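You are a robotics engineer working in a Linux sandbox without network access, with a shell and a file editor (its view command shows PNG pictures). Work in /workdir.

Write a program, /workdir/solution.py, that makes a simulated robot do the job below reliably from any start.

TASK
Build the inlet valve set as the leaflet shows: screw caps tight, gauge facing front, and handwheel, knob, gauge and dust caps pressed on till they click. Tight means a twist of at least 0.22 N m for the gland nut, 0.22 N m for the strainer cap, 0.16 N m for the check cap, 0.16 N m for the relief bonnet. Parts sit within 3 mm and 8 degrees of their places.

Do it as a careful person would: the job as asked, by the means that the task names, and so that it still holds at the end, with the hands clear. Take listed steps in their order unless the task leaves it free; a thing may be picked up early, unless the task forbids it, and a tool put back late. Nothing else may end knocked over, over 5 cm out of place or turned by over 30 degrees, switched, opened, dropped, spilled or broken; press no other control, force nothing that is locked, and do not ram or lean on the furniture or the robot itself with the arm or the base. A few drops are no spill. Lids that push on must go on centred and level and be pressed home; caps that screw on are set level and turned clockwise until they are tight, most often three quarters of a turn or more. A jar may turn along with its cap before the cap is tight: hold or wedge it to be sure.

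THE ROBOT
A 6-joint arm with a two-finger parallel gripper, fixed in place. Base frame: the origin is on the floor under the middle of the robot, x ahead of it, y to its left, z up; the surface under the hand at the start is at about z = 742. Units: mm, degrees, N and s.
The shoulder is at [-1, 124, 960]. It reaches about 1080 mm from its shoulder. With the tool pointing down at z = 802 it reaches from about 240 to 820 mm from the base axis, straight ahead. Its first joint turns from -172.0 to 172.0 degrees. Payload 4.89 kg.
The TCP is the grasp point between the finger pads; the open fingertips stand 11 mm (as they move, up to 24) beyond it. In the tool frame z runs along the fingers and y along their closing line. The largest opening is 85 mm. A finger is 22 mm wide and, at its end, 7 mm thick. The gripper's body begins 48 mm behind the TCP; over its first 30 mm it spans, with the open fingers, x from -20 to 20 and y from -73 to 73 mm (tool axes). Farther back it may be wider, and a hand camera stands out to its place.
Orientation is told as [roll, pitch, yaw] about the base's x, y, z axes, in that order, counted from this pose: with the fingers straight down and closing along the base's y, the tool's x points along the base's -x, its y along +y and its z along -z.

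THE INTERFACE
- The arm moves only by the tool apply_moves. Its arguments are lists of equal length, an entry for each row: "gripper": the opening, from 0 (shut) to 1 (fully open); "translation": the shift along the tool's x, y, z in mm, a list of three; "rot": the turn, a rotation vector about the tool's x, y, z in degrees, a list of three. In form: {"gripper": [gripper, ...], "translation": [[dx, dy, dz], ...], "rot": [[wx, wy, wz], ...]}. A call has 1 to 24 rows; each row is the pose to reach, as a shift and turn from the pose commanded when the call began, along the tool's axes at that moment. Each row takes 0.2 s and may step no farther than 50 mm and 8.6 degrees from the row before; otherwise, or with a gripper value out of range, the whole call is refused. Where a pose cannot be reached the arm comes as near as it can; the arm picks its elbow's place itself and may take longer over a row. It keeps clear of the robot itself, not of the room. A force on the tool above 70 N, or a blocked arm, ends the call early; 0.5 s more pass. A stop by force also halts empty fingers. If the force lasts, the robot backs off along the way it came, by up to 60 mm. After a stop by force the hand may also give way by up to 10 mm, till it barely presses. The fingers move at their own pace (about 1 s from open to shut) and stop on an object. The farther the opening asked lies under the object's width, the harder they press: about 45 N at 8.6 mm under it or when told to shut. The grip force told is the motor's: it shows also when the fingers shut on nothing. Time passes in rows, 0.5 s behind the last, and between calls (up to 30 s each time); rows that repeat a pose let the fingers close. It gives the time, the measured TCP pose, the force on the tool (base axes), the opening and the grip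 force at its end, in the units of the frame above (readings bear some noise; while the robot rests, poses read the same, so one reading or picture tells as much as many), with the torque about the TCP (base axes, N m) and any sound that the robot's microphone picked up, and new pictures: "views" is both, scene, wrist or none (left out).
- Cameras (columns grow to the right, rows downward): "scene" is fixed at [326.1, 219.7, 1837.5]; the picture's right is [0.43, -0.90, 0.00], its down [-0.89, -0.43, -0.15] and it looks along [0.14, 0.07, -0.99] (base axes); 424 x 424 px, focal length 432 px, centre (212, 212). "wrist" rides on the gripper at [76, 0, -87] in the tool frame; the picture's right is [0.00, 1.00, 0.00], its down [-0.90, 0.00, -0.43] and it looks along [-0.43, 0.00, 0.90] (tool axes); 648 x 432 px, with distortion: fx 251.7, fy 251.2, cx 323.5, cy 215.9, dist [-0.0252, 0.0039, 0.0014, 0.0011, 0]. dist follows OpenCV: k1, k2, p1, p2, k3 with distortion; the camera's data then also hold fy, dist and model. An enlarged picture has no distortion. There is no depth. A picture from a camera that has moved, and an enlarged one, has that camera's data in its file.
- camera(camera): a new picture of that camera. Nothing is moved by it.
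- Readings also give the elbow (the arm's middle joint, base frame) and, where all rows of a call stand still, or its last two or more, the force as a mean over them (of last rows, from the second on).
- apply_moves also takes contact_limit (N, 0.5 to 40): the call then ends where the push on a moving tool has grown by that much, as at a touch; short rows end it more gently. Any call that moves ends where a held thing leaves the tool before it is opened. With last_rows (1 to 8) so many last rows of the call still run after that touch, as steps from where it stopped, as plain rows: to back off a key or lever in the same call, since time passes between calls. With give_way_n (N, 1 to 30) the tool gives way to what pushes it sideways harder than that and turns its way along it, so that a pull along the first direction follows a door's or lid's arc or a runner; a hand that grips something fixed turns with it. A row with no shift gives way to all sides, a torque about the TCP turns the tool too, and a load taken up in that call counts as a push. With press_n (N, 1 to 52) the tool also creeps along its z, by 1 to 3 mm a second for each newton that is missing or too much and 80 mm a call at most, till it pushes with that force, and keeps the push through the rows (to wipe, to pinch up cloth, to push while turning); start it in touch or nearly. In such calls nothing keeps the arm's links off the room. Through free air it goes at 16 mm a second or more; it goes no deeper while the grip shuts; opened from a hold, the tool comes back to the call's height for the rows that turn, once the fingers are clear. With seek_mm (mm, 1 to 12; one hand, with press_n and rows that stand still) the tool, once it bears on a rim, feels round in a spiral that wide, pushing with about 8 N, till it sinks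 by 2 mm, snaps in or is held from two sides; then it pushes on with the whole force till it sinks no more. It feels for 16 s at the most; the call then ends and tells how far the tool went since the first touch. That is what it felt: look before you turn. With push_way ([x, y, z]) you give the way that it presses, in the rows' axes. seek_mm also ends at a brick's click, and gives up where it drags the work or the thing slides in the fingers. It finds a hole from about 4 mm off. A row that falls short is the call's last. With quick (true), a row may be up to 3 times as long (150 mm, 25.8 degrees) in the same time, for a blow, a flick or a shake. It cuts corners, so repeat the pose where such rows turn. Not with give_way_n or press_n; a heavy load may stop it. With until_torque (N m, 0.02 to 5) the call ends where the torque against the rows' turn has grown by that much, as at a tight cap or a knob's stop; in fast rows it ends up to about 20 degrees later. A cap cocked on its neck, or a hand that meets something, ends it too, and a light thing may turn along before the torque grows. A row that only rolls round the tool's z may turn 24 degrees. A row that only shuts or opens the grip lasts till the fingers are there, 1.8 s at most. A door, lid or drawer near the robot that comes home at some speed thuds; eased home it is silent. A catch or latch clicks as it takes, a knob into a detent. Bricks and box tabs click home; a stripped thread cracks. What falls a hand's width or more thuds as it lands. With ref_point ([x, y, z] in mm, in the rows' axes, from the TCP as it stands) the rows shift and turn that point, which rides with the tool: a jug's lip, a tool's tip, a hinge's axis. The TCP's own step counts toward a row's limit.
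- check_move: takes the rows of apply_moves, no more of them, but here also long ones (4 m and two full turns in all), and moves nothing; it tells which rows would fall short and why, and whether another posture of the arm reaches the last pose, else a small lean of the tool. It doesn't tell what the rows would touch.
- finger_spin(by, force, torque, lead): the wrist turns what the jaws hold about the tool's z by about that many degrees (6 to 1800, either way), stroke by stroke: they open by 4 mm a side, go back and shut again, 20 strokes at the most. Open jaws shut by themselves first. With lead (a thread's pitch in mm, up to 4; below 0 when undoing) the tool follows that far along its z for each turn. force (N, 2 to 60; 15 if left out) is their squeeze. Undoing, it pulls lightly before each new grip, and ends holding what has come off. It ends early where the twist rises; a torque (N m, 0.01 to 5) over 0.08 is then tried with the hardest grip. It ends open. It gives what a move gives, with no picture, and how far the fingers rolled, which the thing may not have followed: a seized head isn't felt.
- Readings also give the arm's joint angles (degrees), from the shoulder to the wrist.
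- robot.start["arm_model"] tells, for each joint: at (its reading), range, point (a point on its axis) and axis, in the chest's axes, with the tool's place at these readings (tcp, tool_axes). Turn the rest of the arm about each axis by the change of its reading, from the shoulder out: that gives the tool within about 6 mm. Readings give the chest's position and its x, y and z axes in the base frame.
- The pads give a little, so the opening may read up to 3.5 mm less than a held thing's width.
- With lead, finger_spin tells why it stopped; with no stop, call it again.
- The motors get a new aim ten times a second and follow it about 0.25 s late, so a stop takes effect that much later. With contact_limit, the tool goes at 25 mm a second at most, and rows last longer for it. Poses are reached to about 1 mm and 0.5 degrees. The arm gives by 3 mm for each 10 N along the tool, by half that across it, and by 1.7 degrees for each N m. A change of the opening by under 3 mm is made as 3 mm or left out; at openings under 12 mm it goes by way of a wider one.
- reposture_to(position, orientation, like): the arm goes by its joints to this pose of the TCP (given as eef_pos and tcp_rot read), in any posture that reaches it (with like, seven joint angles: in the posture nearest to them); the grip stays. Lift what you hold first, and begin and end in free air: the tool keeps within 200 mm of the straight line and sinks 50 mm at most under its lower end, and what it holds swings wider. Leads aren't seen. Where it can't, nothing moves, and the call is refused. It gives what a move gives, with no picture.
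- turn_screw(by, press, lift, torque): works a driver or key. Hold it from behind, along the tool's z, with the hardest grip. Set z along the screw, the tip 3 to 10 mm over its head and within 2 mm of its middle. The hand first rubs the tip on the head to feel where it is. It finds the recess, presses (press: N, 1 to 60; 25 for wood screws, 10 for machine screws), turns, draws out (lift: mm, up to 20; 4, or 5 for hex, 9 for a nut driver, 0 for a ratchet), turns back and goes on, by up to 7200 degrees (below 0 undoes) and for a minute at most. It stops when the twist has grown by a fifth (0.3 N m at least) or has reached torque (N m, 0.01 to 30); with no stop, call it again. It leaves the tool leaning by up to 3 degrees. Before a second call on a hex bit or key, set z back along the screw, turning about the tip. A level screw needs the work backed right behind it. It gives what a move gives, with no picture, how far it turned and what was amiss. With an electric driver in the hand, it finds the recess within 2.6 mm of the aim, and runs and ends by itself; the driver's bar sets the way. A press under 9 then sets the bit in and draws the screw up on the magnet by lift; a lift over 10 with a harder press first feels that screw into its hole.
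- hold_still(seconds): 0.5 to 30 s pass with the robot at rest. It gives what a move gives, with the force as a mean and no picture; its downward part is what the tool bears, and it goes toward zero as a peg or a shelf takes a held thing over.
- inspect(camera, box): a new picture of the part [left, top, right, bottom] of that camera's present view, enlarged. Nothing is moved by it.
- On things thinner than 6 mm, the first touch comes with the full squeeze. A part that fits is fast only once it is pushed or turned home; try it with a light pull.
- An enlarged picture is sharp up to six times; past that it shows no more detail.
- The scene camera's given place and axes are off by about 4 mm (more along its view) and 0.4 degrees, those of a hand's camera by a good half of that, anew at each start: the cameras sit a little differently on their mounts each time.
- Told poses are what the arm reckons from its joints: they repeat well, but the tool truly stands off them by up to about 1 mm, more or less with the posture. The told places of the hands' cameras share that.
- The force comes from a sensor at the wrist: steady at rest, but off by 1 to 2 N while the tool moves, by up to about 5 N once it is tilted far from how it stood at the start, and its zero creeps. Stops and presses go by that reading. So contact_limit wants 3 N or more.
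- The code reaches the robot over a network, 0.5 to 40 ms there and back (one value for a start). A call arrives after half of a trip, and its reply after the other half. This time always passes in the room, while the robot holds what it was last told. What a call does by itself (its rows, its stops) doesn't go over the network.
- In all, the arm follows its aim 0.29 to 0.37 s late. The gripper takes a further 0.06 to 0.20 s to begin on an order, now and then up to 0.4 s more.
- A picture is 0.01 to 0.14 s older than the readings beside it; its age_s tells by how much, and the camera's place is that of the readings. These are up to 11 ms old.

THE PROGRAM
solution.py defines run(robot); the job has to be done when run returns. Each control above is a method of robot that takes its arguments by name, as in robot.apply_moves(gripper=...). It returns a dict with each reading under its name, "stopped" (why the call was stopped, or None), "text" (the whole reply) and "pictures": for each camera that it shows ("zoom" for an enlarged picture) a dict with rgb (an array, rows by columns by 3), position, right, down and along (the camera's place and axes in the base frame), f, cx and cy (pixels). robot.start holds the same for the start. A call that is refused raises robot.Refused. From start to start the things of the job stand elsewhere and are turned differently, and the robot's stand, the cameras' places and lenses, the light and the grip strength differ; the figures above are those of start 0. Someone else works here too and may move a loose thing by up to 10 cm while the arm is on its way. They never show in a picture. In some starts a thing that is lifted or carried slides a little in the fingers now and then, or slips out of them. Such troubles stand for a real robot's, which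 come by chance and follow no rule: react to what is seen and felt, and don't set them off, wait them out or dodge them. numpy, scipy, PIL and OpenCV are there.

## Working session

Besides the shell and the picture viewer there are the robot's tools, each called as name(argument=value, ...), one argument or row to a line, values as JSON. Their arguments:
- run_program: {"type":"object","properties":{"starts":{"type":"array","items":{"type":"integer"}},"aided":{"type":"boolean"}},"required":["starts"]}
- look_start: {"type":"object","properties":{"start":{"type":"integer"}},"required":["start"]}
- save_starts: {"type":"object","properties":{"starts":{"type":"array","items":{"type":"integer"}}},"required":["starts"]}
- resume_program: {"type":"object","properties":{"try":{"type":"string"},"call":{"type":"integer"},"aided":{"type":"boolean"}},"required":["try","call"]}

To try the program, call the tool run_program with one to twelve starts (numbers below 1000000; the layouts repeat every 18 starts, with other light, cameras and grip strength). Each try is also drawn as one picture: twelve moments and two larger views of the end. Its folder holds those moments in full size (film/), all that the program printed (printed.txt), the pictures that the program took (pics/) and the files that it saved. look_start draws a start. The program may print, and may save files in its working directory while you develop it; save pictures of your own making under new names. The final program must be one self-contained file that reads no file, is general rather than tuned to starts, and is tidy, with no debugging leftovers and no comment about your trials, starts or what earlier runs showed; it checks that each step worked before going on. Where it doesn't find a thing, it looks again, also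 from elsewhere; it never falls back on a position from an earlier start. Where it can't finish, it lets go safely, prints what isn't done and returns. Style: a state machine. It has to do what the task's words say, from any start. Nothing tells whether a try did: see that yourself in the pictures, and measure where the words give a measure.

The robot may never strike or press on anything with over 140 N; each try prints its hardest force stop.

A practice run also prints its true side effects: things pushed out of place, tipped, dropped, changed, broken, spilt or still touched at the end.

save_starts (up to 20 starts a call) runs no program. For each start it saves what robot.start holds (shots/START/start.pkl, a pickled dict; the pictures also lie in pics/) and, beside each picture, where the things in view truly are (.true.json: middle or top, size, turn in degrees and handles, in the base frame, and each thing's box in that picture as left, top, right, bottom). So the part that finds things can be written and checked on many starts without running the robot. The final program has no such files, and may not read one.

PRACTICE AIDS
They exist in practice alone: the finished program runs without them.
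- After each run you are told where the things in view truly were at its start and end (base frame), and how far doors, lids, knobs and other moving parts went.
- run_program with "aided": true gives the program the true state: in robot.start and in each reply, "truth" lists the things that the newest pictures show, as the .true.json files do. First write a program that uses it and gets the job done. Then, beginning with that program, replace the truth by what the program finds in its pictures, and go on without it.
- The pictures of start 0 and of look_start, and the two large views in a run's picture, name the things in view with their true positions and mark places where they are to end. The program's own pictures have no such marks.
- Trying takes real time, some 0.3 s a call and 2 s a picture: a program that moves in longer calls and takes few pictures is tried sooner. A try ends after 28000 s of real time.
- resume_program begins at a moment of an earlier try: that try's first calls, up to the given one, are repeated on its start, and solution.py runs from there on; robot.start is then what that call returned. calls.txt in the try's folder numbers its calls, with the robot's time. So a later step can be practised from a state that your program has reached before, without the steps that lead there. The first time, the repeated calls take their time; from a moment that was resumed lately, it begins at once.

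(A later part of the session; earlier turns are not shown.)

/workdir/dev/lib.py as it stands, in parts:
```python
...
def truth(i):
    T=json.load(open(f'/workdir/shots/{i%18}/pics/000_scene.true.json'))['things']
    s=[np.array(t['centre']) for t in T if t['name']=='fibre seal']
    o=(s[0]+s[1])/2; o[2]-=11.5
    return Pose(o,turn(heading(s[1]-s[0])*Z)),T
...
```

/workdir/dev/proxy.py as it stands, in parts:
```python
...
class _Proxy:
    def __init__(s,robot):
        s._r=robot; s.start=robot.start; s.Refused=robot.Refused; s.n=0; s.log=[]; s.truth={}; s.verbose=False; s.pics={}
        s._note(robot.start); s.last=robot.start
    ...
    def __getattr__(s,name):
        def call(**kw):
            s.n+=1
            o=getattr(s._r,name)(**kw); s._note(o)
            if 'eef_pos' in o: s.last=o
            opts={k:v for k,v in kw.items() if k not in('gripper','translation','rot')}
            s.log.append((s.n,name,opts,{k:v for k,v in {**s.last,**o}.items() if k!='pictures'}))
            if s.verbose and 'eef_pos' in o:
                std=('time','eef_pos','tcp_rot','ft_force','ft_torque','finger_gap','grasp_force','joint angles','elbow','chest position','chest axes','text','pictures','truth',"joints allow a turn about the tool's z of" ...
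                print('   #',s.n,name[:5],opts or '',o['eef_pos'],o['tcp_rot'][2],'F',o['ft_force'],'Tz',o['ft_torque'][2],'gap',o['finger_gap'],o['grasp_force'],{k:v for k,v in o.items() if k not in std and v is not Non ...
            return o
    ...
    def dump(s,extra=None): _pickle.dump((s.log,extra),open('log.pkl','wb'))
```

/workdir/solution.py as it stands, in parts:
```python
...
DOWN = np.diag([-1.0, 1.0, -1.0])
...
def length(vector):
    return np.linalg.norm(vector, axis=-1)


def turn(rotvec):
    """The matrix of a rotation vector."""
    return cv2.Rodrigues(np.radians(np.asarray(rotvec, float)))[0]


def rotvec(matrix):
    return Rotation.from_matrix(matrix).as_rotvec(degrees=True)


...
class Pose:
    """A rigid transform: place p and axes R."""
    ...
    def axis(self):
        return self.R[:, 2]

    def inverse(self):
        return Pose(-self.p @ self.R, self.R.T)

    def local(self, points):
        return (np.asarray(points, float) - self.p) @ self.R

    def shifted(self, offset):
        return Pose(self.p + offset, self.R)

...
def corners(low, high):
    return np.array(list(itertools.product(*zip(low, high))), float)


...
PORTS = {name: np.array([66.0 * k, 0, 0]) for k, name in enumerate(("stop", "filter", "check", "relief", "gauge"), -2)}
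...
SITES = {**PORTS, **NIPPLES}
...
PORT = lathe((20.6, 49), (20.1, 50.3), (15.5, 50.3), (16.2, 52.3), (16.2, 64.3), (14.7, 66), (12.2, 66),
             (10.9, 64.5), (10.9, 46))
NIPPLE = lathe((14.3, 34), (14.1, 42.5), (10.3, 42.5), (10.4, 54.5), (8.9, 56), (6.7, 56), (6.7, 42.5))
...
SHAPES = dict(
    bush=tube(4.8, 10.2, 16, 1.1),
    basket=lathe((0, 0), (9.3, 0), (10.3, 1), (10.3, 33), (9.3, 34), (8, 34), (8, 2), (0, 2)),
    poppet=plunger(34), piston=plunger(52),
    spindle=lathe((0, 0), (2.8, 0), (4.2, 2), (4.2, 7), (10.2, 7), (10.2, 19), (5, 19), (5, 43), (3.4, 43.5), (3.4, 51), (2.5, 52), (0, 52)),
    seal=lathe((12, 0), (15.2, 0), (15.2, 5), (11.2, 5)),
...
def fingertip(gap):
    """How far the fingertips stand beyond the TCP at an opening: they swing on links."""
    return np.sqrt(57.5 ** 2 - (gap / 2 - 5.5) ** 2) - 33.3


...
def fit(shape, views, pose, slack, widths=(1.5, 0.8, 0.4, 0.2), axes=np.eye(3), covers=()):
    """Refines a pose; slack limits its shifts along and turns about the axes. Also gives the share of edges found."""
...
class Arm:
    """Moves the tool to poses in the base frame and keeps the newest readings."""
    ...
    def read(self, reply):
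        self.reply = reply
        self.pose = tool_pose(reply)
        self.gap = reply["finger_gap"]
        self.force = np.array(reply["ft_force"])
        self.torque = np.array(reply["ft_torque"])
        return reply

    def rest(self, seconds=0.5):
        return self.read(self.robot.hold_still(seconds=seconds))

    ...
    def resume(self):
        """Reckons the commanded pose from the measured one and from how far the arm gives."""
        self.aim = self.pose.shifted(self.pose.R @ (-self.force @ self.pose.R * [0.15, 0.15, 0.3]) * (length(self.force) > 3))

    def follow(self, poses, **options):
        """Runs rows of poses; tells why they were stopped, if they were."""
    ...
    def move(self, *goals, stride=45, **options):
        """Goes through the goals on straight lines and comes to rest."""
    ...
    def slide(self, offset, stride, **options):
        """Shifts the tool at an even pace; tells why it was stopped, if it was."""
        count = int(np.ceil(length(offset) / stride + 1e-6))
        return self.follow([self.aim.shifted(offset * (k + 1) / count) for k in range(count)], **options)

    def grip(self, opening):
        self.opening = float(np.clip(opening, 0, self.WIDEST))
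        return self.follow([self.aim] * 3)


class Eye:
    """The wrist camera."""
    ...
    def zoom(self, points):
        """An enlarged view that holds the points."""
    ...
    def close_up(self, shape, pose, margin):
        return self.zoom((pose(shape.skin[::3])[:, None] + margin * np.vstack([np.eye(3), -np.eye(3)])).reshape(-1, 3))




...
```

View /tmp/a.png

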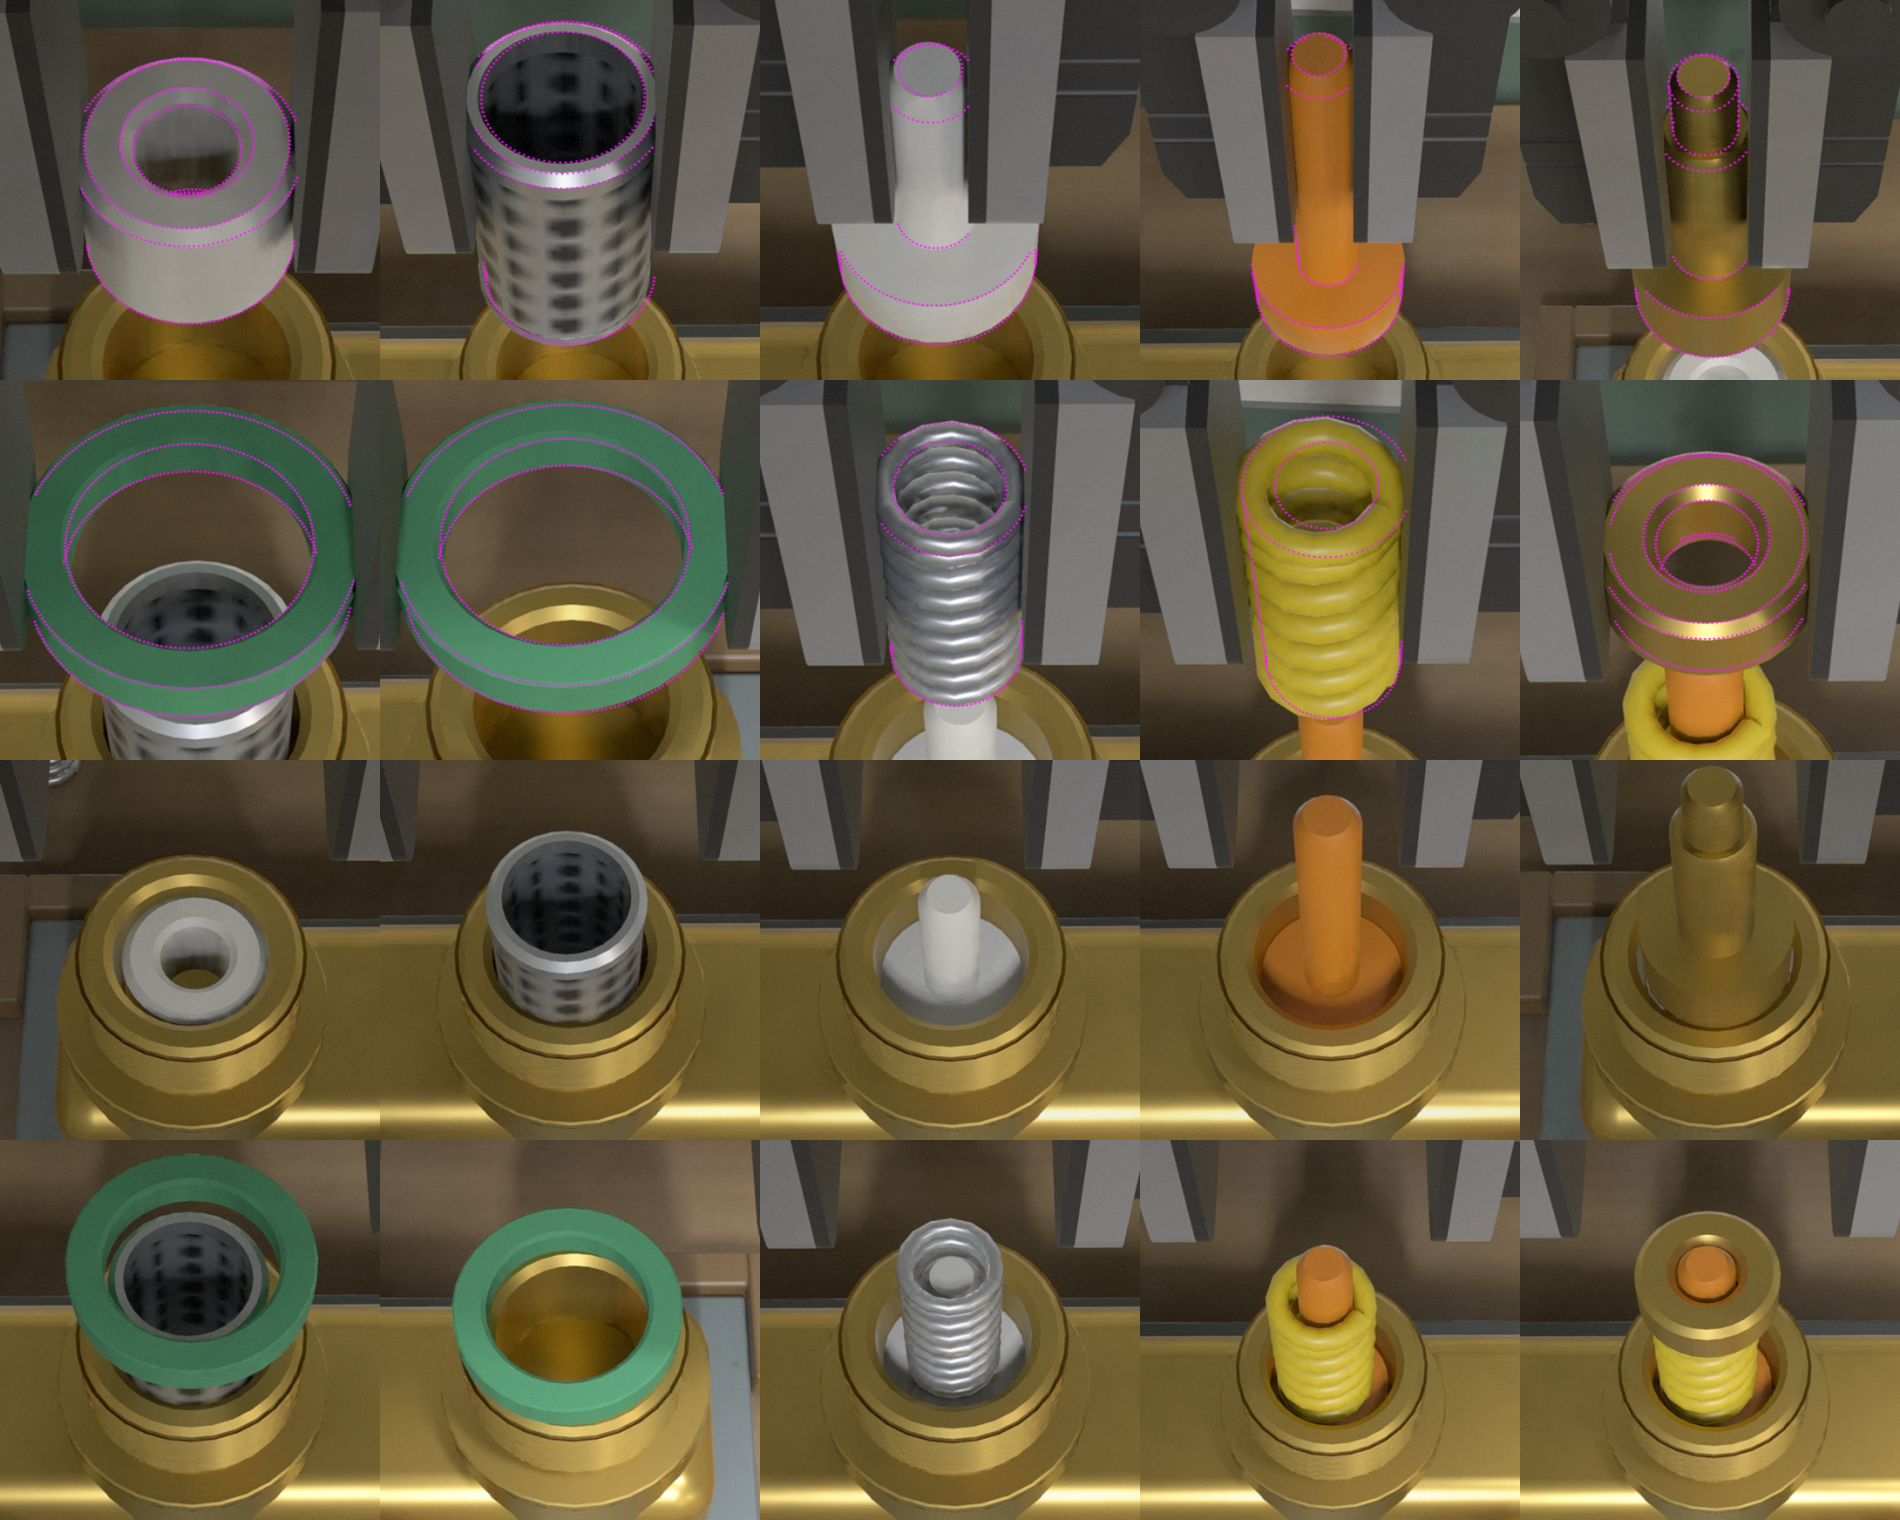

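```bash
cd /workdir; python3 - <<'E'
s=open('dev/proxy.py').read()
s=s.replace("{k:v for k,v in o.items() if k not in std and v is not None} or '')","{k:(v[:150] if isinstance(v,str) else v) for k,v in o.items() if k not in std and v is not None and k!='mean force' and not k.startswith('stopped in')} or '')")
s=s.replace("o['eef_pos'],o['tcp_rot'][2],'F'","np.round(s.frame.local(o['eef_pos']),1).tolist(),o['tcp_rot'][2],'F'").replace("s.pics={}","s.frame=Pose()")
open('dev/proxy.py','w').write(s)
E
cat > dev/exp2.py <<'E'
NAMES=dict(bush='seat bush',basket='strainer basket',poppet='check poppet',piston='relief piston',spindle='tap spindle',cspring='check spring',rspring='relief spring',collar='spring collar',nut='gland nut',scap='strainer cap',ccap='check cap',bonnet='relief bonnet',wheel='tap handwheel',knob='test knob')
def run(robot):
    r=_Proxy(robot); notes=[]
    try: go(r,notes)
    finally: r.dump(notes); print('\n'*1500)
def go(r,notes):
    if 'wrist' not in (r.start.get('pictures') or {}): r.start['pictures']=r.camera(camera='wrist')['pictures']
    arm=Arm(r); eye=Eye(arm)
    eye.mount=np.array([-2.57, 1.37, 1.30, 0.0844, -0.027, 0.2056]); body=Pose([688.87, 294.47, 745.3],turn(-53.268*Z)); B=body@Pose([0,-155,0]); r.frame=body
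    att=lambda yaw,tilt=0: B.R@turn((90+yaw)*Z)@turn(-tilt*Y)@DOWN
    def travel(goal):
        z=max(B.p[2]+200,goal.p[2]); up=lambda p:Pose([*p.p[:2],z],p.R)
        arm.move(up(arm.aim),up(goal),goal)
    def note(kind,n,v,pose): notes.append((kind,n,r.n,eye.mount.copy(),pose.p,pose.R))
    def trim(goal):
        for k in range(3):
            e=goal.p-arm.pose.p; print('  err',np.round(e,2),np.round(rotvec(goal.R@arm.pose.R.T),2))
            if length(e[:2])<.15: break
            arm.move(arm.aim.shifted(e))
    def pick(n,c,tip,width,yaw=0,squeeze=9):
        S=SHAPES[n]; print('==',n); r.verbose=False
        pose=Pose(np.array(c)-S.middle,B.R); R=att(yaw); arm.opening=width+16
        travel(Pose(pose.p+(S.height+24+45)*Z,R))
        v=eye.close_up(S,pose,8); p2,sh=fit(S,[v],pose,[5,5,.5,0,0,0]); print('seen',np.round(p2.p-pose.p,2),round(sh,2)); pose=p2; note('table',n,v,pose)
        arm.move(Pose(pose.p+(tip+fingertip(width))*Z,R),stride=15); arm.grip(width-squeeze); print('gap',arm.gap,arm.reply['grasp_force'])
        held=arm.pose.inverse()@pose
        arm.move(arm.aim.shifted(40*Z),stride=15); return held
    def over(n,held,site,top,yaw=0):
        S=SHAPES[n]; target=body@Pose(SITES[site])
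        travel(Pose(target.p+(top+18+held.p[2])*Z,att(yaw)))
        v=eye.close_up(S,arm.pose@held,5); p2,sh=fit(S,[v],arm.pose@held,[1,.5,.5,.1,.3,0],axes=arm.pose.R); note('hand',n,v,p2)
        h2=arm.pose.inverse()@p2; print('held',np.round(held.p,2),np.round(h2.p,2),np.round(np.degrees(h2.axis[:2]),1),round(sh,2)); held=h2
        v=eye.zoom(target(corners([-22,-22,40],[22,22,66]))); t2,sh=fit(PORT if site in PORTS else NIPPLE,[v],target,[2,2,0,0,0,0],(.8,.4,.2),covers=[(S,p2)]); print('port',np.round(t2.p-target.p,2),round(sh,2)); note('port',site,v,t2)
        if n in('wheel','knob'): t2=target
        d=t2.p-p2.p; g=arm.pose.shifted([d[0],d[1],-15]); arm.move(g); trim(g); r.verbose=True
        return held,t2
    arm.opening=45; t=body(SITES['filter'])
    travel(Pose(t+(81+23.5)*Z,att(0))); r.verbose=True; arm.grip(25)
    for k in range(5):
        if arm.slide(-3*Z,1,contact_limit=12) and arm.force[2]>25: break
    arm.rest(); arm.grip(45); r.verbose=False
    for n,c,site,tip,width,top in[('nut',[319,465,759],'stop',12,39,108),('scap',[520,512,764],'filter',8,39,82),('ccap',[539,219,764],'check',6,39,86)]:
        held=pick(n,c,tip,width,60 if n!='nut' else 0); held,t=over(n,held,site,top,0 if n!='scap' else 90)
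        depth=lambda:print('depth',np.round(t.local((arm.pose@held).p),2))
        arm.slide((48-top-3)*Z,1.5,contact_limit=6); depth()
        if n=='ccap': arm.slide(-10*Z,1,contact_limit=10); depth()
        arm.follow([arm.aim]*5,press_n=8); depth()
        for stroke in range(4):
            done=False
            while arm.reply['joint angles'][6]<130 and not done:
                done=arm.follow([arm.aim@Pose(R=turn(6*k*Z)) for k in range(1,7)],press_n=8,until_torque=.3) or abs(arm.torque[2])>.3
            depth(); arm.rest(); arm.grip(width+12)
            if done: break
            r.verbose=False; arm.move(arm.aim.shifted(1*Z)); arm.follow([arm.aim@Pose(R=turn(-18*k*Z)) for k in range(1,11)]); arm.grip(width-9); r.verbose=True
        r.verbose=False; arm.move(arm.aim.shifted(70*Z)); travel(Pose(t.p+160*Z,att(0))); v=eye.zoom(t(corners([-22,-22,50],[22,22,100]))); note('after',n,v,t)
        print('true',[(np.round(t.local(x['centre'])-SHAPES[n].middle,1),x['tilt']) for x in r.truth[NAMES[n]]])
    for n,c,site,tip,width,top,yaw,name in[('wheel',[478,568,752],'stop',1.5,41,108,90,'tap handwheel'),('gauge',[891,15,787.5],'gauge',48,22,71,90,'pressure gauge'),('dust',B([-333,67,9]),'inlet',5,26,56,0,'dust cap')]:
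        held=pick(n,c,tip,width,yaw); held,t=over(n,held,site,top,yaw)
        depth=lambda:print('depth',np.round(t.local((arm.pose@held).p),2))
        arm.slide(-25*Z,1.5,contact_limit=5); depth()
        for k in range(7):
            arm.slide(-2*Z,1)
            if arm.force[2]>38: break
        depth(); arm.move(arm.pose); arm.grip(width+12)
        r.verbose=False; arm.move(arm.aim.shifted(70*Z)); travel(Pose(t.p+190*Z,att(0))); v=eye.zoom(t(corners([-22,-22,50],[22,22,130]))); note('after',n,v,t)
        print('true',[(np.round(t.local(x['centre'])-SHAPES[n].middle,1),x['tilt']) for x in r.truth.get(name,[])])
E
cat src/*.py dev/proxy.py dev/exp2.py > solution.py
```

```text
(no output)
```

resume_program(
  try="007_start1",
  call=178,
  aided=true,
)

```text
start 1: the program crashed; ended at 437 s after 65 calls; force stops 0; side effects: none; picture: runs/008_start1/film.png
truly, at the start (base frame, mm): seat bush middle [492.0, 191.0, 753.0], turned -60.0 degrees; tap spindle middle [451.0, 299.0, 771.0], turned 68.0 degrees; strainer basket middle [463.0, 362.0, 762.0], turned -48.0 degrees; fibre seal middle [505.0, 282.0, 757.0], turned -53.0 degrees; fibre seal middle [624.0, 122.0, 757.0], turned -53.0 degrees; check poppet middle [458.0, 254.0, 762.0], turned -116.0 degrees; check spring middle [654.0, 473.0, 759.0], turned -77.0 degrees; relief piston middle [593.0, 158.0, 771.0], turned -129.0 degrees; relief spring middle [553.0, 124.0, 762.0], turned -80.0 degrees; spring collar middle [807.0, 127.0, 758.0], turned -53.0 degrees; gland nut middle [319.0, 465.0, 759.0], turned -95.0 degrees; tap handwheel middle [478.0, 568.0, 752.0], turned -53.0 degrees; strainer cap middle [520.0, 512.0, 764.0], turned -53.0 degrees; check cap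 middle [539.0, 219.0, 764.0], turned -130.0 degrees; relief bonnet middle [596.0, -139.0, 751.0], turned -70.0 degrees; test knob middle [771.0, -74.0, 753.0], turned -53.0 degrees
truly, at the end (base frame, mm): seat bush middle [589.0, 424.0, 809.0], turned -34.0 degrees; tap spindle middle [590.0, 423.0, 835.0], turned 36.0 degrees; strainer basket middle [629.0, 371.0, 817.0], turned -45.0 degrees; fibre seal middle [629.0, 370.0, 820.0], turned -51.0 degrees; fibre seal middle [733.0, 143.0, 752.0], turned 68.0 degrees; check poppet middle [670.0, 323.0, 817.0], turned 178.0 degrees; check spring middle [670.0, 326.0, 823.0], turned -68.0 degrees; relief piston middle [706.0, 274.0, 824.0], turned -135.0 degrees; relief spring middle [706.0, 273.0, 825.0], turned -99.0 degrees; spring collar middle [703.0, 282.0, 843.0], turned -47.0 degrees; gland nut middle [589.0, 424.0, 821.0], turned -64.0 degrees; tap handwheel middle [478.0, 568.0, 752.0], turned -53.0 degrees; strainer cap middle [520.0, 512.0, 764.0], turned -53.0 degrees; check cap middle [539.0, 219.0, 764.0], turned -130.0 degrees; relief bonnet middle [596.0, -139.0, 751.0], turned -70.0 degrees; test knob middle [771.0, -74.0, 753.0], turned -53.0 degrees
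 F [-0.4, 0.3, 0.0] Tz 0.01 gap 50.8 0.1 





























































































































































































































































































































































































































































































































































































































































































































































































































































































































































































































































































































































































































































































































































































































































































































































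Traceback (most recent call last):
  File "solution.py", line 533, in run
    try: go(r,notes)
         ~~^^^^^^^^^
  File "solution.py", line 584, in go
    r.verbose=False; arm.move(arm.aim.shifted(70*Z)); travel(Pose(t.p+160*Z,att(0))); v=eye.zoom(t(corners([-22,-22,50],[22,22,100]))); note('after',n,v,t)
                                                      ~~~~~~^^^^^^^^^^^^^^^^^^^^^^^^
  File "solution.py", line 542, in travel
    arm.move(up(arm.aim),up(goal),goal)
    ~~~~~~~~^^^^^^^^^^^^^^^^^^^^^^^^^^^
  File "solution.py", line 464, in move
    raise Setback(f"a move was stopped: {stopped}")
<run_path>.Setback: a move was stopped: stopped in row 8: the held thing left the tool; the commanded pose is now the measured one
```

```bash
cd /workdir; d=$(ls -d runs/*|tail -1); sed "s/the force on the tool changed by as much as was asked.*/TOUCH/; s/[][,'{}]//g; s/  */ /g" $d/printed.txt | grep . | cut -c1-260
```

```text
 # 2 apply -66.2 -0.1 104.7 36.7 F 0.4 0.3 0.3 Tz 0.01 gap 30.4 37.9 
 # 3 apply contact_limit: 12 -66.1 0.3 104.3 36.7 F 0.0 0.5 6.3 Tz 0.01 gap 30.4 38.5 
 # 4 apply contact_limit: 12 -66.1 0.4 102.7 36.7 F -1.2 0.2 10.7 Tz 0.02 gap 30.4 38.5 
 # 5 apply contact_limit: 12 -66.2 0.0 101.1 36.7 F 0.6 0.2 11.1 Tz 0.02 gap 30.4 38.1 
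 # 6 apply contact_limit: 12 -66.5 -0.6 92.6 36.7 F -0.5 0.6 0.1 Tz 0.02 gap 30.4 38.7 
 # 7 apply contact_limit: 12 -66.6 -0.4 90.4 36.7 F -0.3 0.5 2.8 Tz 0.02 gap 30.4 38.3 
 # 8 hold_ seconds: 0.5 -66.6 -0.4 90.4 36.7 F 0.0 0.5 3.2 Tz 0.02 gap 30.4 38.4 
 # 9 apply -66.4 -0.5 89.4 36.7 F 0.0 0.6 0.3 Tz 0.02 gap 45.5 0.0 
== nut
seen -0.03 0.38 1.02 0.48
gap 39.9 44.5
held -1.11 -0.04 34.63 -4.400e-01 -2.000e-02 3.444e+01 -0.1 0.1 0.61
port 0.1 0.09 0. 0.53
 err 1.15 0.12 0.1 0. 0. 0.
 err 0.25 -0.18 0.1 0. 0. 0.
 err -0.85 -0.28 -0.5 0. 0. 0.
 # 22 apply contact_limit: 6 -132.2 -0.7 109.6 36.7 F -0.5 0.3 -0.5 Tz 0.02 gap 39.9 45.7 
 # 23 apply contact_limit: 6 -131.8 -0.8 91.1 36.7 F -0.4 -0.2 0.4 Tz 0.02 gap 39.6 44.2 stopped: "stopped in row 15: TOUCH
depth 0.19 -0.51 56.66
 # 24 apply press_n: 8 -131.8 -0.8 91.1 36.7 F -1.7 -0.7 7.0 Tz 0.01 gap 39.6 44.7 
depth 0.25 -0.51 56.66
 # 25 apply press_n: 8 until_torque: 0.3 -132.5 -0.5 90.9 1.1 F -2.5 2.3 8.3 Tz 0.05 gap 39.6 44.7 
 # 26 apply press_n: 8 until_torque: 0.3 -133.0 -0.1 90.9 -34.9 F -1.7 2.6 6.6 Tz 0.05 gap 39.6 44.8 
 # 27 apply press_n: 8 until_torque: 0.3 -132.8 0.6 90.5 -71.0 F 0.9 6.0 8.2 Tz 0.06 gap 39.6 44.6 
 # 28 apply press_n: 8 until_torque: 0.3 -132.4 1.2 90.5 -106.7 F 1.0 2.7 8.1 Tz 0.05 gap 39.6 45.3 
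depth -0.21 0.97 56.05
 # 29 hold_ seconds: 0.5 -132.4 1.2 90.5 -106.8 F 1.2 2.7 7.9 Tz 0.05 gap 39.6 44.7 
 # 30 apply -132.4 1.2 90.5 -106.8 F -0.3 -0.1 -0.1 Tz 0.01 gap 51.2 0.0 
 # 34 apply press_n: 8 until_torque: 0.3 -131.8 -0.2 87.6 37.2 F -0.9 -0.4 6.6 Tz 0.04 gap 39.6 46.4 
 # 35 apply press_n: 8 until_torque: 0.3 -132.1 -0.1 87.5 1.2 F -1.2 -0.6 9.1 Tz 0.04 gap 39.6 45.6 
 # 36 apply press_n: 8 until_torque: 0.3 -132.3 -0.0 87.3 -34.9 F 1.1 3.2 7.4 Tz 0.05 gap 39.6 46.2 
 # 37 apply press_n: 8 until_torque: 0.3 -132.4 0.2 87.2 -71.1 F 1.6 3.0 8.1 Tz 0.04 gap 39.6 46.0 
 # 38 apply press_n: 8 until_torque: 0.3 -132.1 0.4 87.0 -107.0 F 1.5 3.2 8.6 Tz 0.05 gap 39.6 46.3 
depth 1.600e-01 1.000e-02 5.256e+01
 # 39 hold_ seconds: 0.5 -132.1 0.4 87.0 -107.0 F 1.6 2.9 8.2 Tz 0.05 gap 39.6 45.6 
 # 40 apply -132.1 0.4 87.0 -107.1 F -0.3 0.2 0.4 Tz 0.01 gap 50.8 0.1 
 # 44 apply press_n: 8 until_torque: 0.3 -131.8 -0.7 83.9 36.8 F -1.0 -1.0 8.9 Tz 0.04 gap 39.6 45.9 
 # 45 apply press_n: 8 until_torque: 0.3 -132.2 -0.6 83.9 1.1 F -2.1 -0.8 8.9 Tz 0.05 gap 39.6 46.4 
 # 46 apply press_n: 8 until_torque: 0.3 -132.5 -0.1 83.8 -35.1 F -2.1 1.7 8.1 Tz 0.05 gap 39.6 47.1 
 # 47 apply press_n: 8 until_torque: 0.3 -132.5 0.0 83.7 -71.0 F 0.9 2.8 8.1 Tz 0.05 gap 39.6 46.7 
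 # 48 apply press_n: 8 until_torque: 0.3 -132.2 0.4 83.6 -106.9 F 0.4 2.6 8.4 Tz 0.05 gap 39.6 46.4 
depth 7.000e-02 2.000e-02 4.916e+01
 # 49 hold_ seconds: 0.5 -132.2 0.4 83.6 -106.9 F 0.3 2.2 8.8 Tz 0.04 gap 39.6 46.5 
 # 50 apply -132.2 0.4 83.6 -106.9 F -0.2 0.3 0.0 Tz 0.01 gap 50.8 0.0 
 # 54 apply press_n: 8 until_torque: 0.3 -131.5 -0.4 80.6 37.1 F -2.6 -0.3 9.0 Tz 0.05 gap 39.6 46.3 
 # 55 apply press_n: 8 until_torque: 0.3 -131.8 -0.3 80.5 1.0 F -1.4 -1.6 7.1 Tz 0.03 gap 39.6 46.1 
 # 56 apply press_n: 8 until_torque: 0.3 -132.3 -0.0 80.3 -34.9 F 0.5 3.5 8.2 Tz 0.06 gap 39.6 45.9 
 # 57 apply press_n: 8 until_torque: 0.3 -132.4 0.2 80.1 -70.9 F 0.7 3.0 8.7 Tz 0.04 gap 39.6 46.1 
 # 58 apply press_n: 8 until_torque: 0.3 -132.1 0.4 80.0 -106.9 F 0.3 3.2 8.6 Tz 0.05 gap 39.6 46.4 
depth 1.900e-01 -4.000e-02 4.556e+01
 # 59 hold_ seconds: 0.5 -132.1 0.4 80.0 -107.0 F 1.3 3.0 7.6 Tz 0.05 gap 39.6 46.5 
 # 60 apply -132.1 0.4 80.0 -107.0 F -0.4 0.3 0.0 Tz 0.01 gap 50.8 0.1 
Traceback (most recent call last):
 File "solution.py" line 533 in run
 try: go(rnotes)
 ~~^^^^^^^^^
 File "solution.py" line 584 in go
 r.verbose=False; arm.move(arm.aim.shifted(70*Z)); travel(Pose(t.p+160*Zatt(0))); v=eye.zoom(t(corners(-22-22502222100))); note(afternvt)
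 ~~~~~~^^^^^^^^^^^^^^^^^^^^^^^^
 File "solution.py" line 542 in travel
 arm.move(up(arm.aim)up(goal)goal)
 ~~~~~~~~^^^^^^^^^^^^^^^^^^^^^^^^^^^
 File "solution.py" line 464 in move
 raise Setback(f"a move was stopped: stopped")
<run_path>.Setback: a move was stopped: stopped in row 8: the held thing left the tool; the commanded pose is now the measured one
```

```bash
cd /workdir; cat > /tmp/c.py <<'E'
from dev.lib import *
r=Run('008_start1')
for n in(24,28,30,31,32,33,34): 
    o=r.by[n][3]; print(n,o['time'],o['eef_pos'],o['ft_force'],[l for l in o['text'].split('\n') if l.split(':')[0] not in('time','eef_pos','tcp_rot','ft_force','ft_torque','finger_gap','grasp_force','joint angles','elbow','chest position','chest axes','mean force') and 'joints allow' not in l])
E
./py /tmp/c.py
python3 - <<'E'
s=open('dev/exp2.py').read()
s=s.replace("; print('\\n'*1500)","")
a=s.index("    arm.opening=45; t=body")
s=s[:a]+'''    p0=Pose(body([0,0,150]),att(0)); arm.move(p0)
    def err(): return np.round(B.R.T@(arm.pose.p-arm.aim.p),1).tolist()
    print('rest',err(),[(arm.rest(1),err())[1] for k in range(4)])
    for ax in(0,1):
        print('steps',ax,[(arm.follow([arm.aim.shifted(B.R[:,ax]*d)]*2),err()[ax])[1] for d in[.3]*8+[-.3]*8])
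    print('down',[(arm.slide(-6*Z,1.5),err())[1] for k in range(5)])
    print('up',[(arm.slide(6*Z,1.5),err())[1] for k in range(5)])
'''+s[a:]
a=s.index("        arm.follow([arm.aim]*5,press_n=8)"); b=s.index("        r.verbose=False; arm.move(arm.aim.shifted(70*Z)); travel(Pose(t.p+160")
s=s[:a]+'''        arm.follow([arm.aim@Pose(R=turn(10*k*Z)) for k in range(1,10)],press_n=8,until_torque=.3); depth()
        for k in range(2):
            o=arm.read(r.finger_spin(by=1440,force=25,torque=.3,lead=1.5)); arm.resume(); print(o['time'],o['text'].split('chest axes')[1].split('\\n')[1:],o['text'].split('time:')[0]); depth()
            if o['stopped']: break
        arm.grip(width+12)
'''+s[b:]
s=s.replace("; trim(g); r.verbose","; r.verbose")
open('dev/exp2.py','w').write(s)
E
cat src/*.py dev/proxy.py dev/exp2.py > solution.py
```

```text
24 361.3 [609.4, 399.6, 836.4] [-1.7, -0.7, 7.0] []
28 368.9 [610.7, 401.3, 835.8] [1.0, 2.7, 8.1] []
30 372.0 [610.7, 401.3, 835.8] [-0.3, -0.1, -0.1] []
31 373.3 [610.0, 400.0, 832.9] [-0.1, 0.3, 0.2] []
32 376.0 [609.6, 399.9, 832.9] [-0.4, 0.6, 0.0] []
33 377.9 [610.2, 399.7, 833.1] [2.1, 0.3, 0.5] []
34 379.8 [609.9, 400.0, 832.9] [-0.9, -0.4, 6.6] []
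```

resume_program(
  try="007_start1",
  call=178,
  aided=true,
)

```text
start 1: the program crashed; ended at 402 s after 62 calls; force stops 0; side effects: none; picture: runs/009_start1/film.png
truly, at the start (base frame, mm): seat bush middle [492.0, 191.0, 753.0], turned -60.0 degrees; tap spindle middle [451.0, 299.0, 771.0], turned 68.0 degrees; strainer basket middle [463.0, 362.0, 762.0], turned -48.0 degrees; fibre seal middle [505.0, 282.0, 757.0], turned -53.0 degrees; fibre seal middle [624.0, 122.0, 757.0], turned -53.0 degrees; check poppet middle [458.0, 254.0, 762.0], turned -116.0 degrees; check spring middle [654.0, 473.0, 759.0], turned -77.0 degrees; relief piston middle [593.0, 158.0, 771.0], turned -129.0 degrees; relief spring middle [553.0, 124.0, 762.0], turned -80.0 degrees; spring collar middle [807.0, 127.0, 758.0], turned -53.0 degrees; gland nut middle [319.0, 465.0, 759.0], turned -95.0 degrees; tap handwheel middle [478.0, 568.0, 752.0], turned -53.0 degrees; strainer cap middle [520.0, 512.0, 764.0], turned -53.0 degrees; check cap middle [539.0, 219.0, 764.0], turned -130.0 degrees; relief bonnet middle [596.0, -139.0, 751.0], turned -70.0 degrees; test knob middle [771.0, -74.0, 753.0], turned -53.0 degrees
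truly, at the end (base frame, mm): tap spindle middle [609.0, 400.0, 827.0], turned 5.0 degrees; strainer basket middle [649.0, 348.0, 810.0], turned -53.0 degrees; fibre seal middle [649.0, 348.0, 814.0], turned -53.0 degrees; fibre seal middle [768.0, 190.0, 814.0], turned -53.0 degrees; check poppet middle [689.0, 295.0, 810.0], turned -176.0 degrees; check spring middle [688.0, 295.0, 817.0], turned -77.0 degrees; relief spring middle [727.0, 243.0, 819.0], turned -80.0 degrees; spring collar middle [728.0, 242.0, 840.0], turned -54.0 degrees; gland nut middle [384.0, 444.0, 759.0], turned -125.0 degrees; tap handwheel middle [478.0, 568.0, 752.0], turned -53.0 degrees; strainer cap middle [520.0, 512.0, 764.0], turned -53.0 degrees; check cap middle [539.0, 219.0, 764.0], turned -130.0 degrees; relief bonnet middle [596.0, -139.0, 751.0], turned -70.0 degrees; test knob middle [771.0, -74.0, 753.0], turned -53.0 degrees; pressure gauge middle [891.0, 15.0, 788.0], turned -53.0 degrees; dust cap middle [420.0, 507.0, 754.0], turned 84.0 degrees
rest [-0.3, -0.5, -0.3] [[-0.2, -0.6, -0.3], [-0.3, -0.5, -0.3], [-0.2, -0.6, -0.3], [-0.3, -0.5, -0.3]]
steps 0 [-0.5, 0.1, -0.4, -0.7, -0.1, -0.5, -0.8, -1.1, -0.8, -0.5, -0.2, 0.1, -0.4, -0.0, 0.3, -0.3]
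steps 1 [0.1, -0.2, -0.5, 0.0, -0.3, -0.6, -0.9, 0.1, 0.4, 0.7, -0.2, -0.2, 0.2, -0.6, -0.3, 0.0]
down [[-0.6, 0.4, 0.4], [-0.5, 0.3, -0.3], [-0.5, 0.3, 0.2], [-0.7, -0.2, -0.6], [-0.7, -0.3, 0.1]]
up [[-0.6, 0.0, -0.4], [-0.4, -0.2, 0.0], [-0.7, -0.3, -0.3], [-0.7, -0.2, 0.1], [-0.6, -0.3, -0.4]]
   # 49 apply  [-66.4, -0.1, 104.9] 36.7 F [-0.7, 0.5, 0.4] Tz 0.02 gap 30.4 37.9 
   # 50 apply {'contact_limit': 12} [-66.3, 0.1, 104.6] 36.7 F [-1.3, 0.0, 6.3] Tz 0.02 gap 30.4 38.1 
   # 51 apply {'contact_limit': 12} [-65.8, 0.5, 103.1] 36.7 F [-1.2, 0.0, 10.6] Tz 0.02 gap 30.4 37.4 
   # 52 apply {'contact_limit': 12} [-66.1, -0.1, 101.2] 36.7 F [-0.3, 0.3, 12.6] Tz 0.02 gap 30.4 37.8 
   # 53 apply {'contact_limit': 12} [-66.2, -0.7, 91.9] 36.7 F [-0.4, 0.5, 0.0] Tz 0.02 gap 30.4 37.9 
   # 54 apply {'contact_limit': 12} [-66.1, -0.7, 90.3] 36.7 F [-0.6, 0.4, 2.4] Tz 0.02 gap 30.4 38.0 
   # 55 hold_ {'seconds': 0.5} [-66.1, -0.7, 90.3] 36.7 F [0.0, 0.5, 2.7] Tz 0.02 gap 30.4 38.0 
   # 56 apply  [-66.2, -0.6, 89.4] 36.7 F [-0.6, 0.6, 0.7] Tz 0.02 gap 45.5 0.0 
== nut
seen [0.12 0.19 1.08] 0.46
gap 39.9 44.9
Traceback (most recent call last):
  File "solution.py", line 533, in run
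    try: go(r,notes)
         ~~^^^^^^^^^
  File "solution.py", line 579, in go
    held=pick(n,c,tip,width,60 if n!='nut' else 0); held,t=over(n,held,site,top,0 if n!='scap' else 90)
                                                           ~~~~^^^^^^^^^^^^^^^^^^^^^^^^^^^^^^^^^^^^^^^^
  File "solution.py", line 559, in over
    travel(Pose(target.p+(top+18+held.p[2])*Z,att(yaw)))
    ~~~~~~^^^^^^^^^^^^^^^^^^^^^^^^^^^^^^^^^^^^^^^^^^^^^^
  File "solution.py", line 542, in travel
    arm.move(up(arm.aim),up(goal),goal)
    ~~~~~~~~^^^^^^^^^^^^^^^^^^^^^^^^^^^
  File "solution.py", line 464, in move
    raise Setback(f"a move was stopped: {stopped}")
<run_path>.Setback: a move was stopped: stopped in row 6: the held thing left the tool; the commanded pose is now the measured one
```

```bash
cd /workdir; cat > show <<'E'
#!/bin/bash
d=/workdir/runs/${1:-$(ls /workdir/runs|tail -1)}
sed "s/the force on the tool changed by as much as was asked.*/TOUCH/; s/[][,'{}]//g; s/  */ /g" $d/printed.txt | grep . | cut -c1-${2:-300}
E
chmod +x show; ./show | head -n -12
```

```text
rest -0.3 -0.5 -0.3 -0.2 -0.6 -0.3 -0.3 -0.5 -0.3 -0.2 -0.6 -0.3 -0.3 -0.5 -0.3
steps 0 -0.5 0.1 -0.4 -0.7 -0.1 -0.5 -0.8 -1.1 -0.8 -0.5 -0.2 0.1 -0.4 -0.0 0.3 -0.3
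steps 1 0.1 -0.2 -0.5 0.0 -0.3 -0.6 -0.9 0.1 0.4 0.7 -0.2 -0.2 0.2 -0.6 -0.3 0.0
down -0.6 0.4 0.4 -0.5 0.3 -0.3 -0.5 0.3 0.2 -0.7 -0.2 -0.6 -0.7 -0.3 0.1
up -0.6 0.0 -0.4 -0.4 -0.2 0.0 -0.7 -0.3 -0.3 -0.7 -0.2 0.1 -0.6 -0.3 -0.4
 # 49 apply -66.4 -0.1 104.9 36.7 F -0.7 0.5 0.4 Tz 0.02 gap 30.4 37.9 
 # 50 apply contact_limit: 12 -66.3 0.1 104.6 36.7 F -1.3 0.0 6.3 Tz 0.02 gap 30.4 38.1 
 # 51 apply contact_limit: 12 -65.8 0.5 103.1 36.7 F -1.2 0.0 10.6 Tz 0.02 gap 30.4 37.4 
 # 52 apply contact_limit: 12 -66.1 -0.1 101.2 36.7 F -0.3 0.3 12.6 Tz 0.02 gap 30.4 37.8 
 # 53 apply contact_limit: 12 -66.2 -0.7 91.9 36.7 F -0.4 0.5 0.0 Tz 0.02 gap 30.4 37.9 
 # 54 apply contact_limit: 12 -66.1 -0.7 90.3 36.7 F -0.6 0.4 2.4 Tz 0.02 gap 30.4 38.0 
 # 55 hold_ seconds: 0.5 -66.1 -0.7 90.3 36.7 F 0.0 0.5 2.7 Tz 0.02 gap 30.4 38.0 
 # 56 apply -66.2 -0.6 89.4 36.7 F -0.6 0.6 0.7 Tz 0.02 gap 45.5 0.0 
== nut
seen 0.12 0.19 1.08 0.46
gap 39.9 44.9
Traceback (most recent call last):
 File "solution.py" line 533 in run
 try: go(rnotes)
 ~~^^^^^^^^^
```

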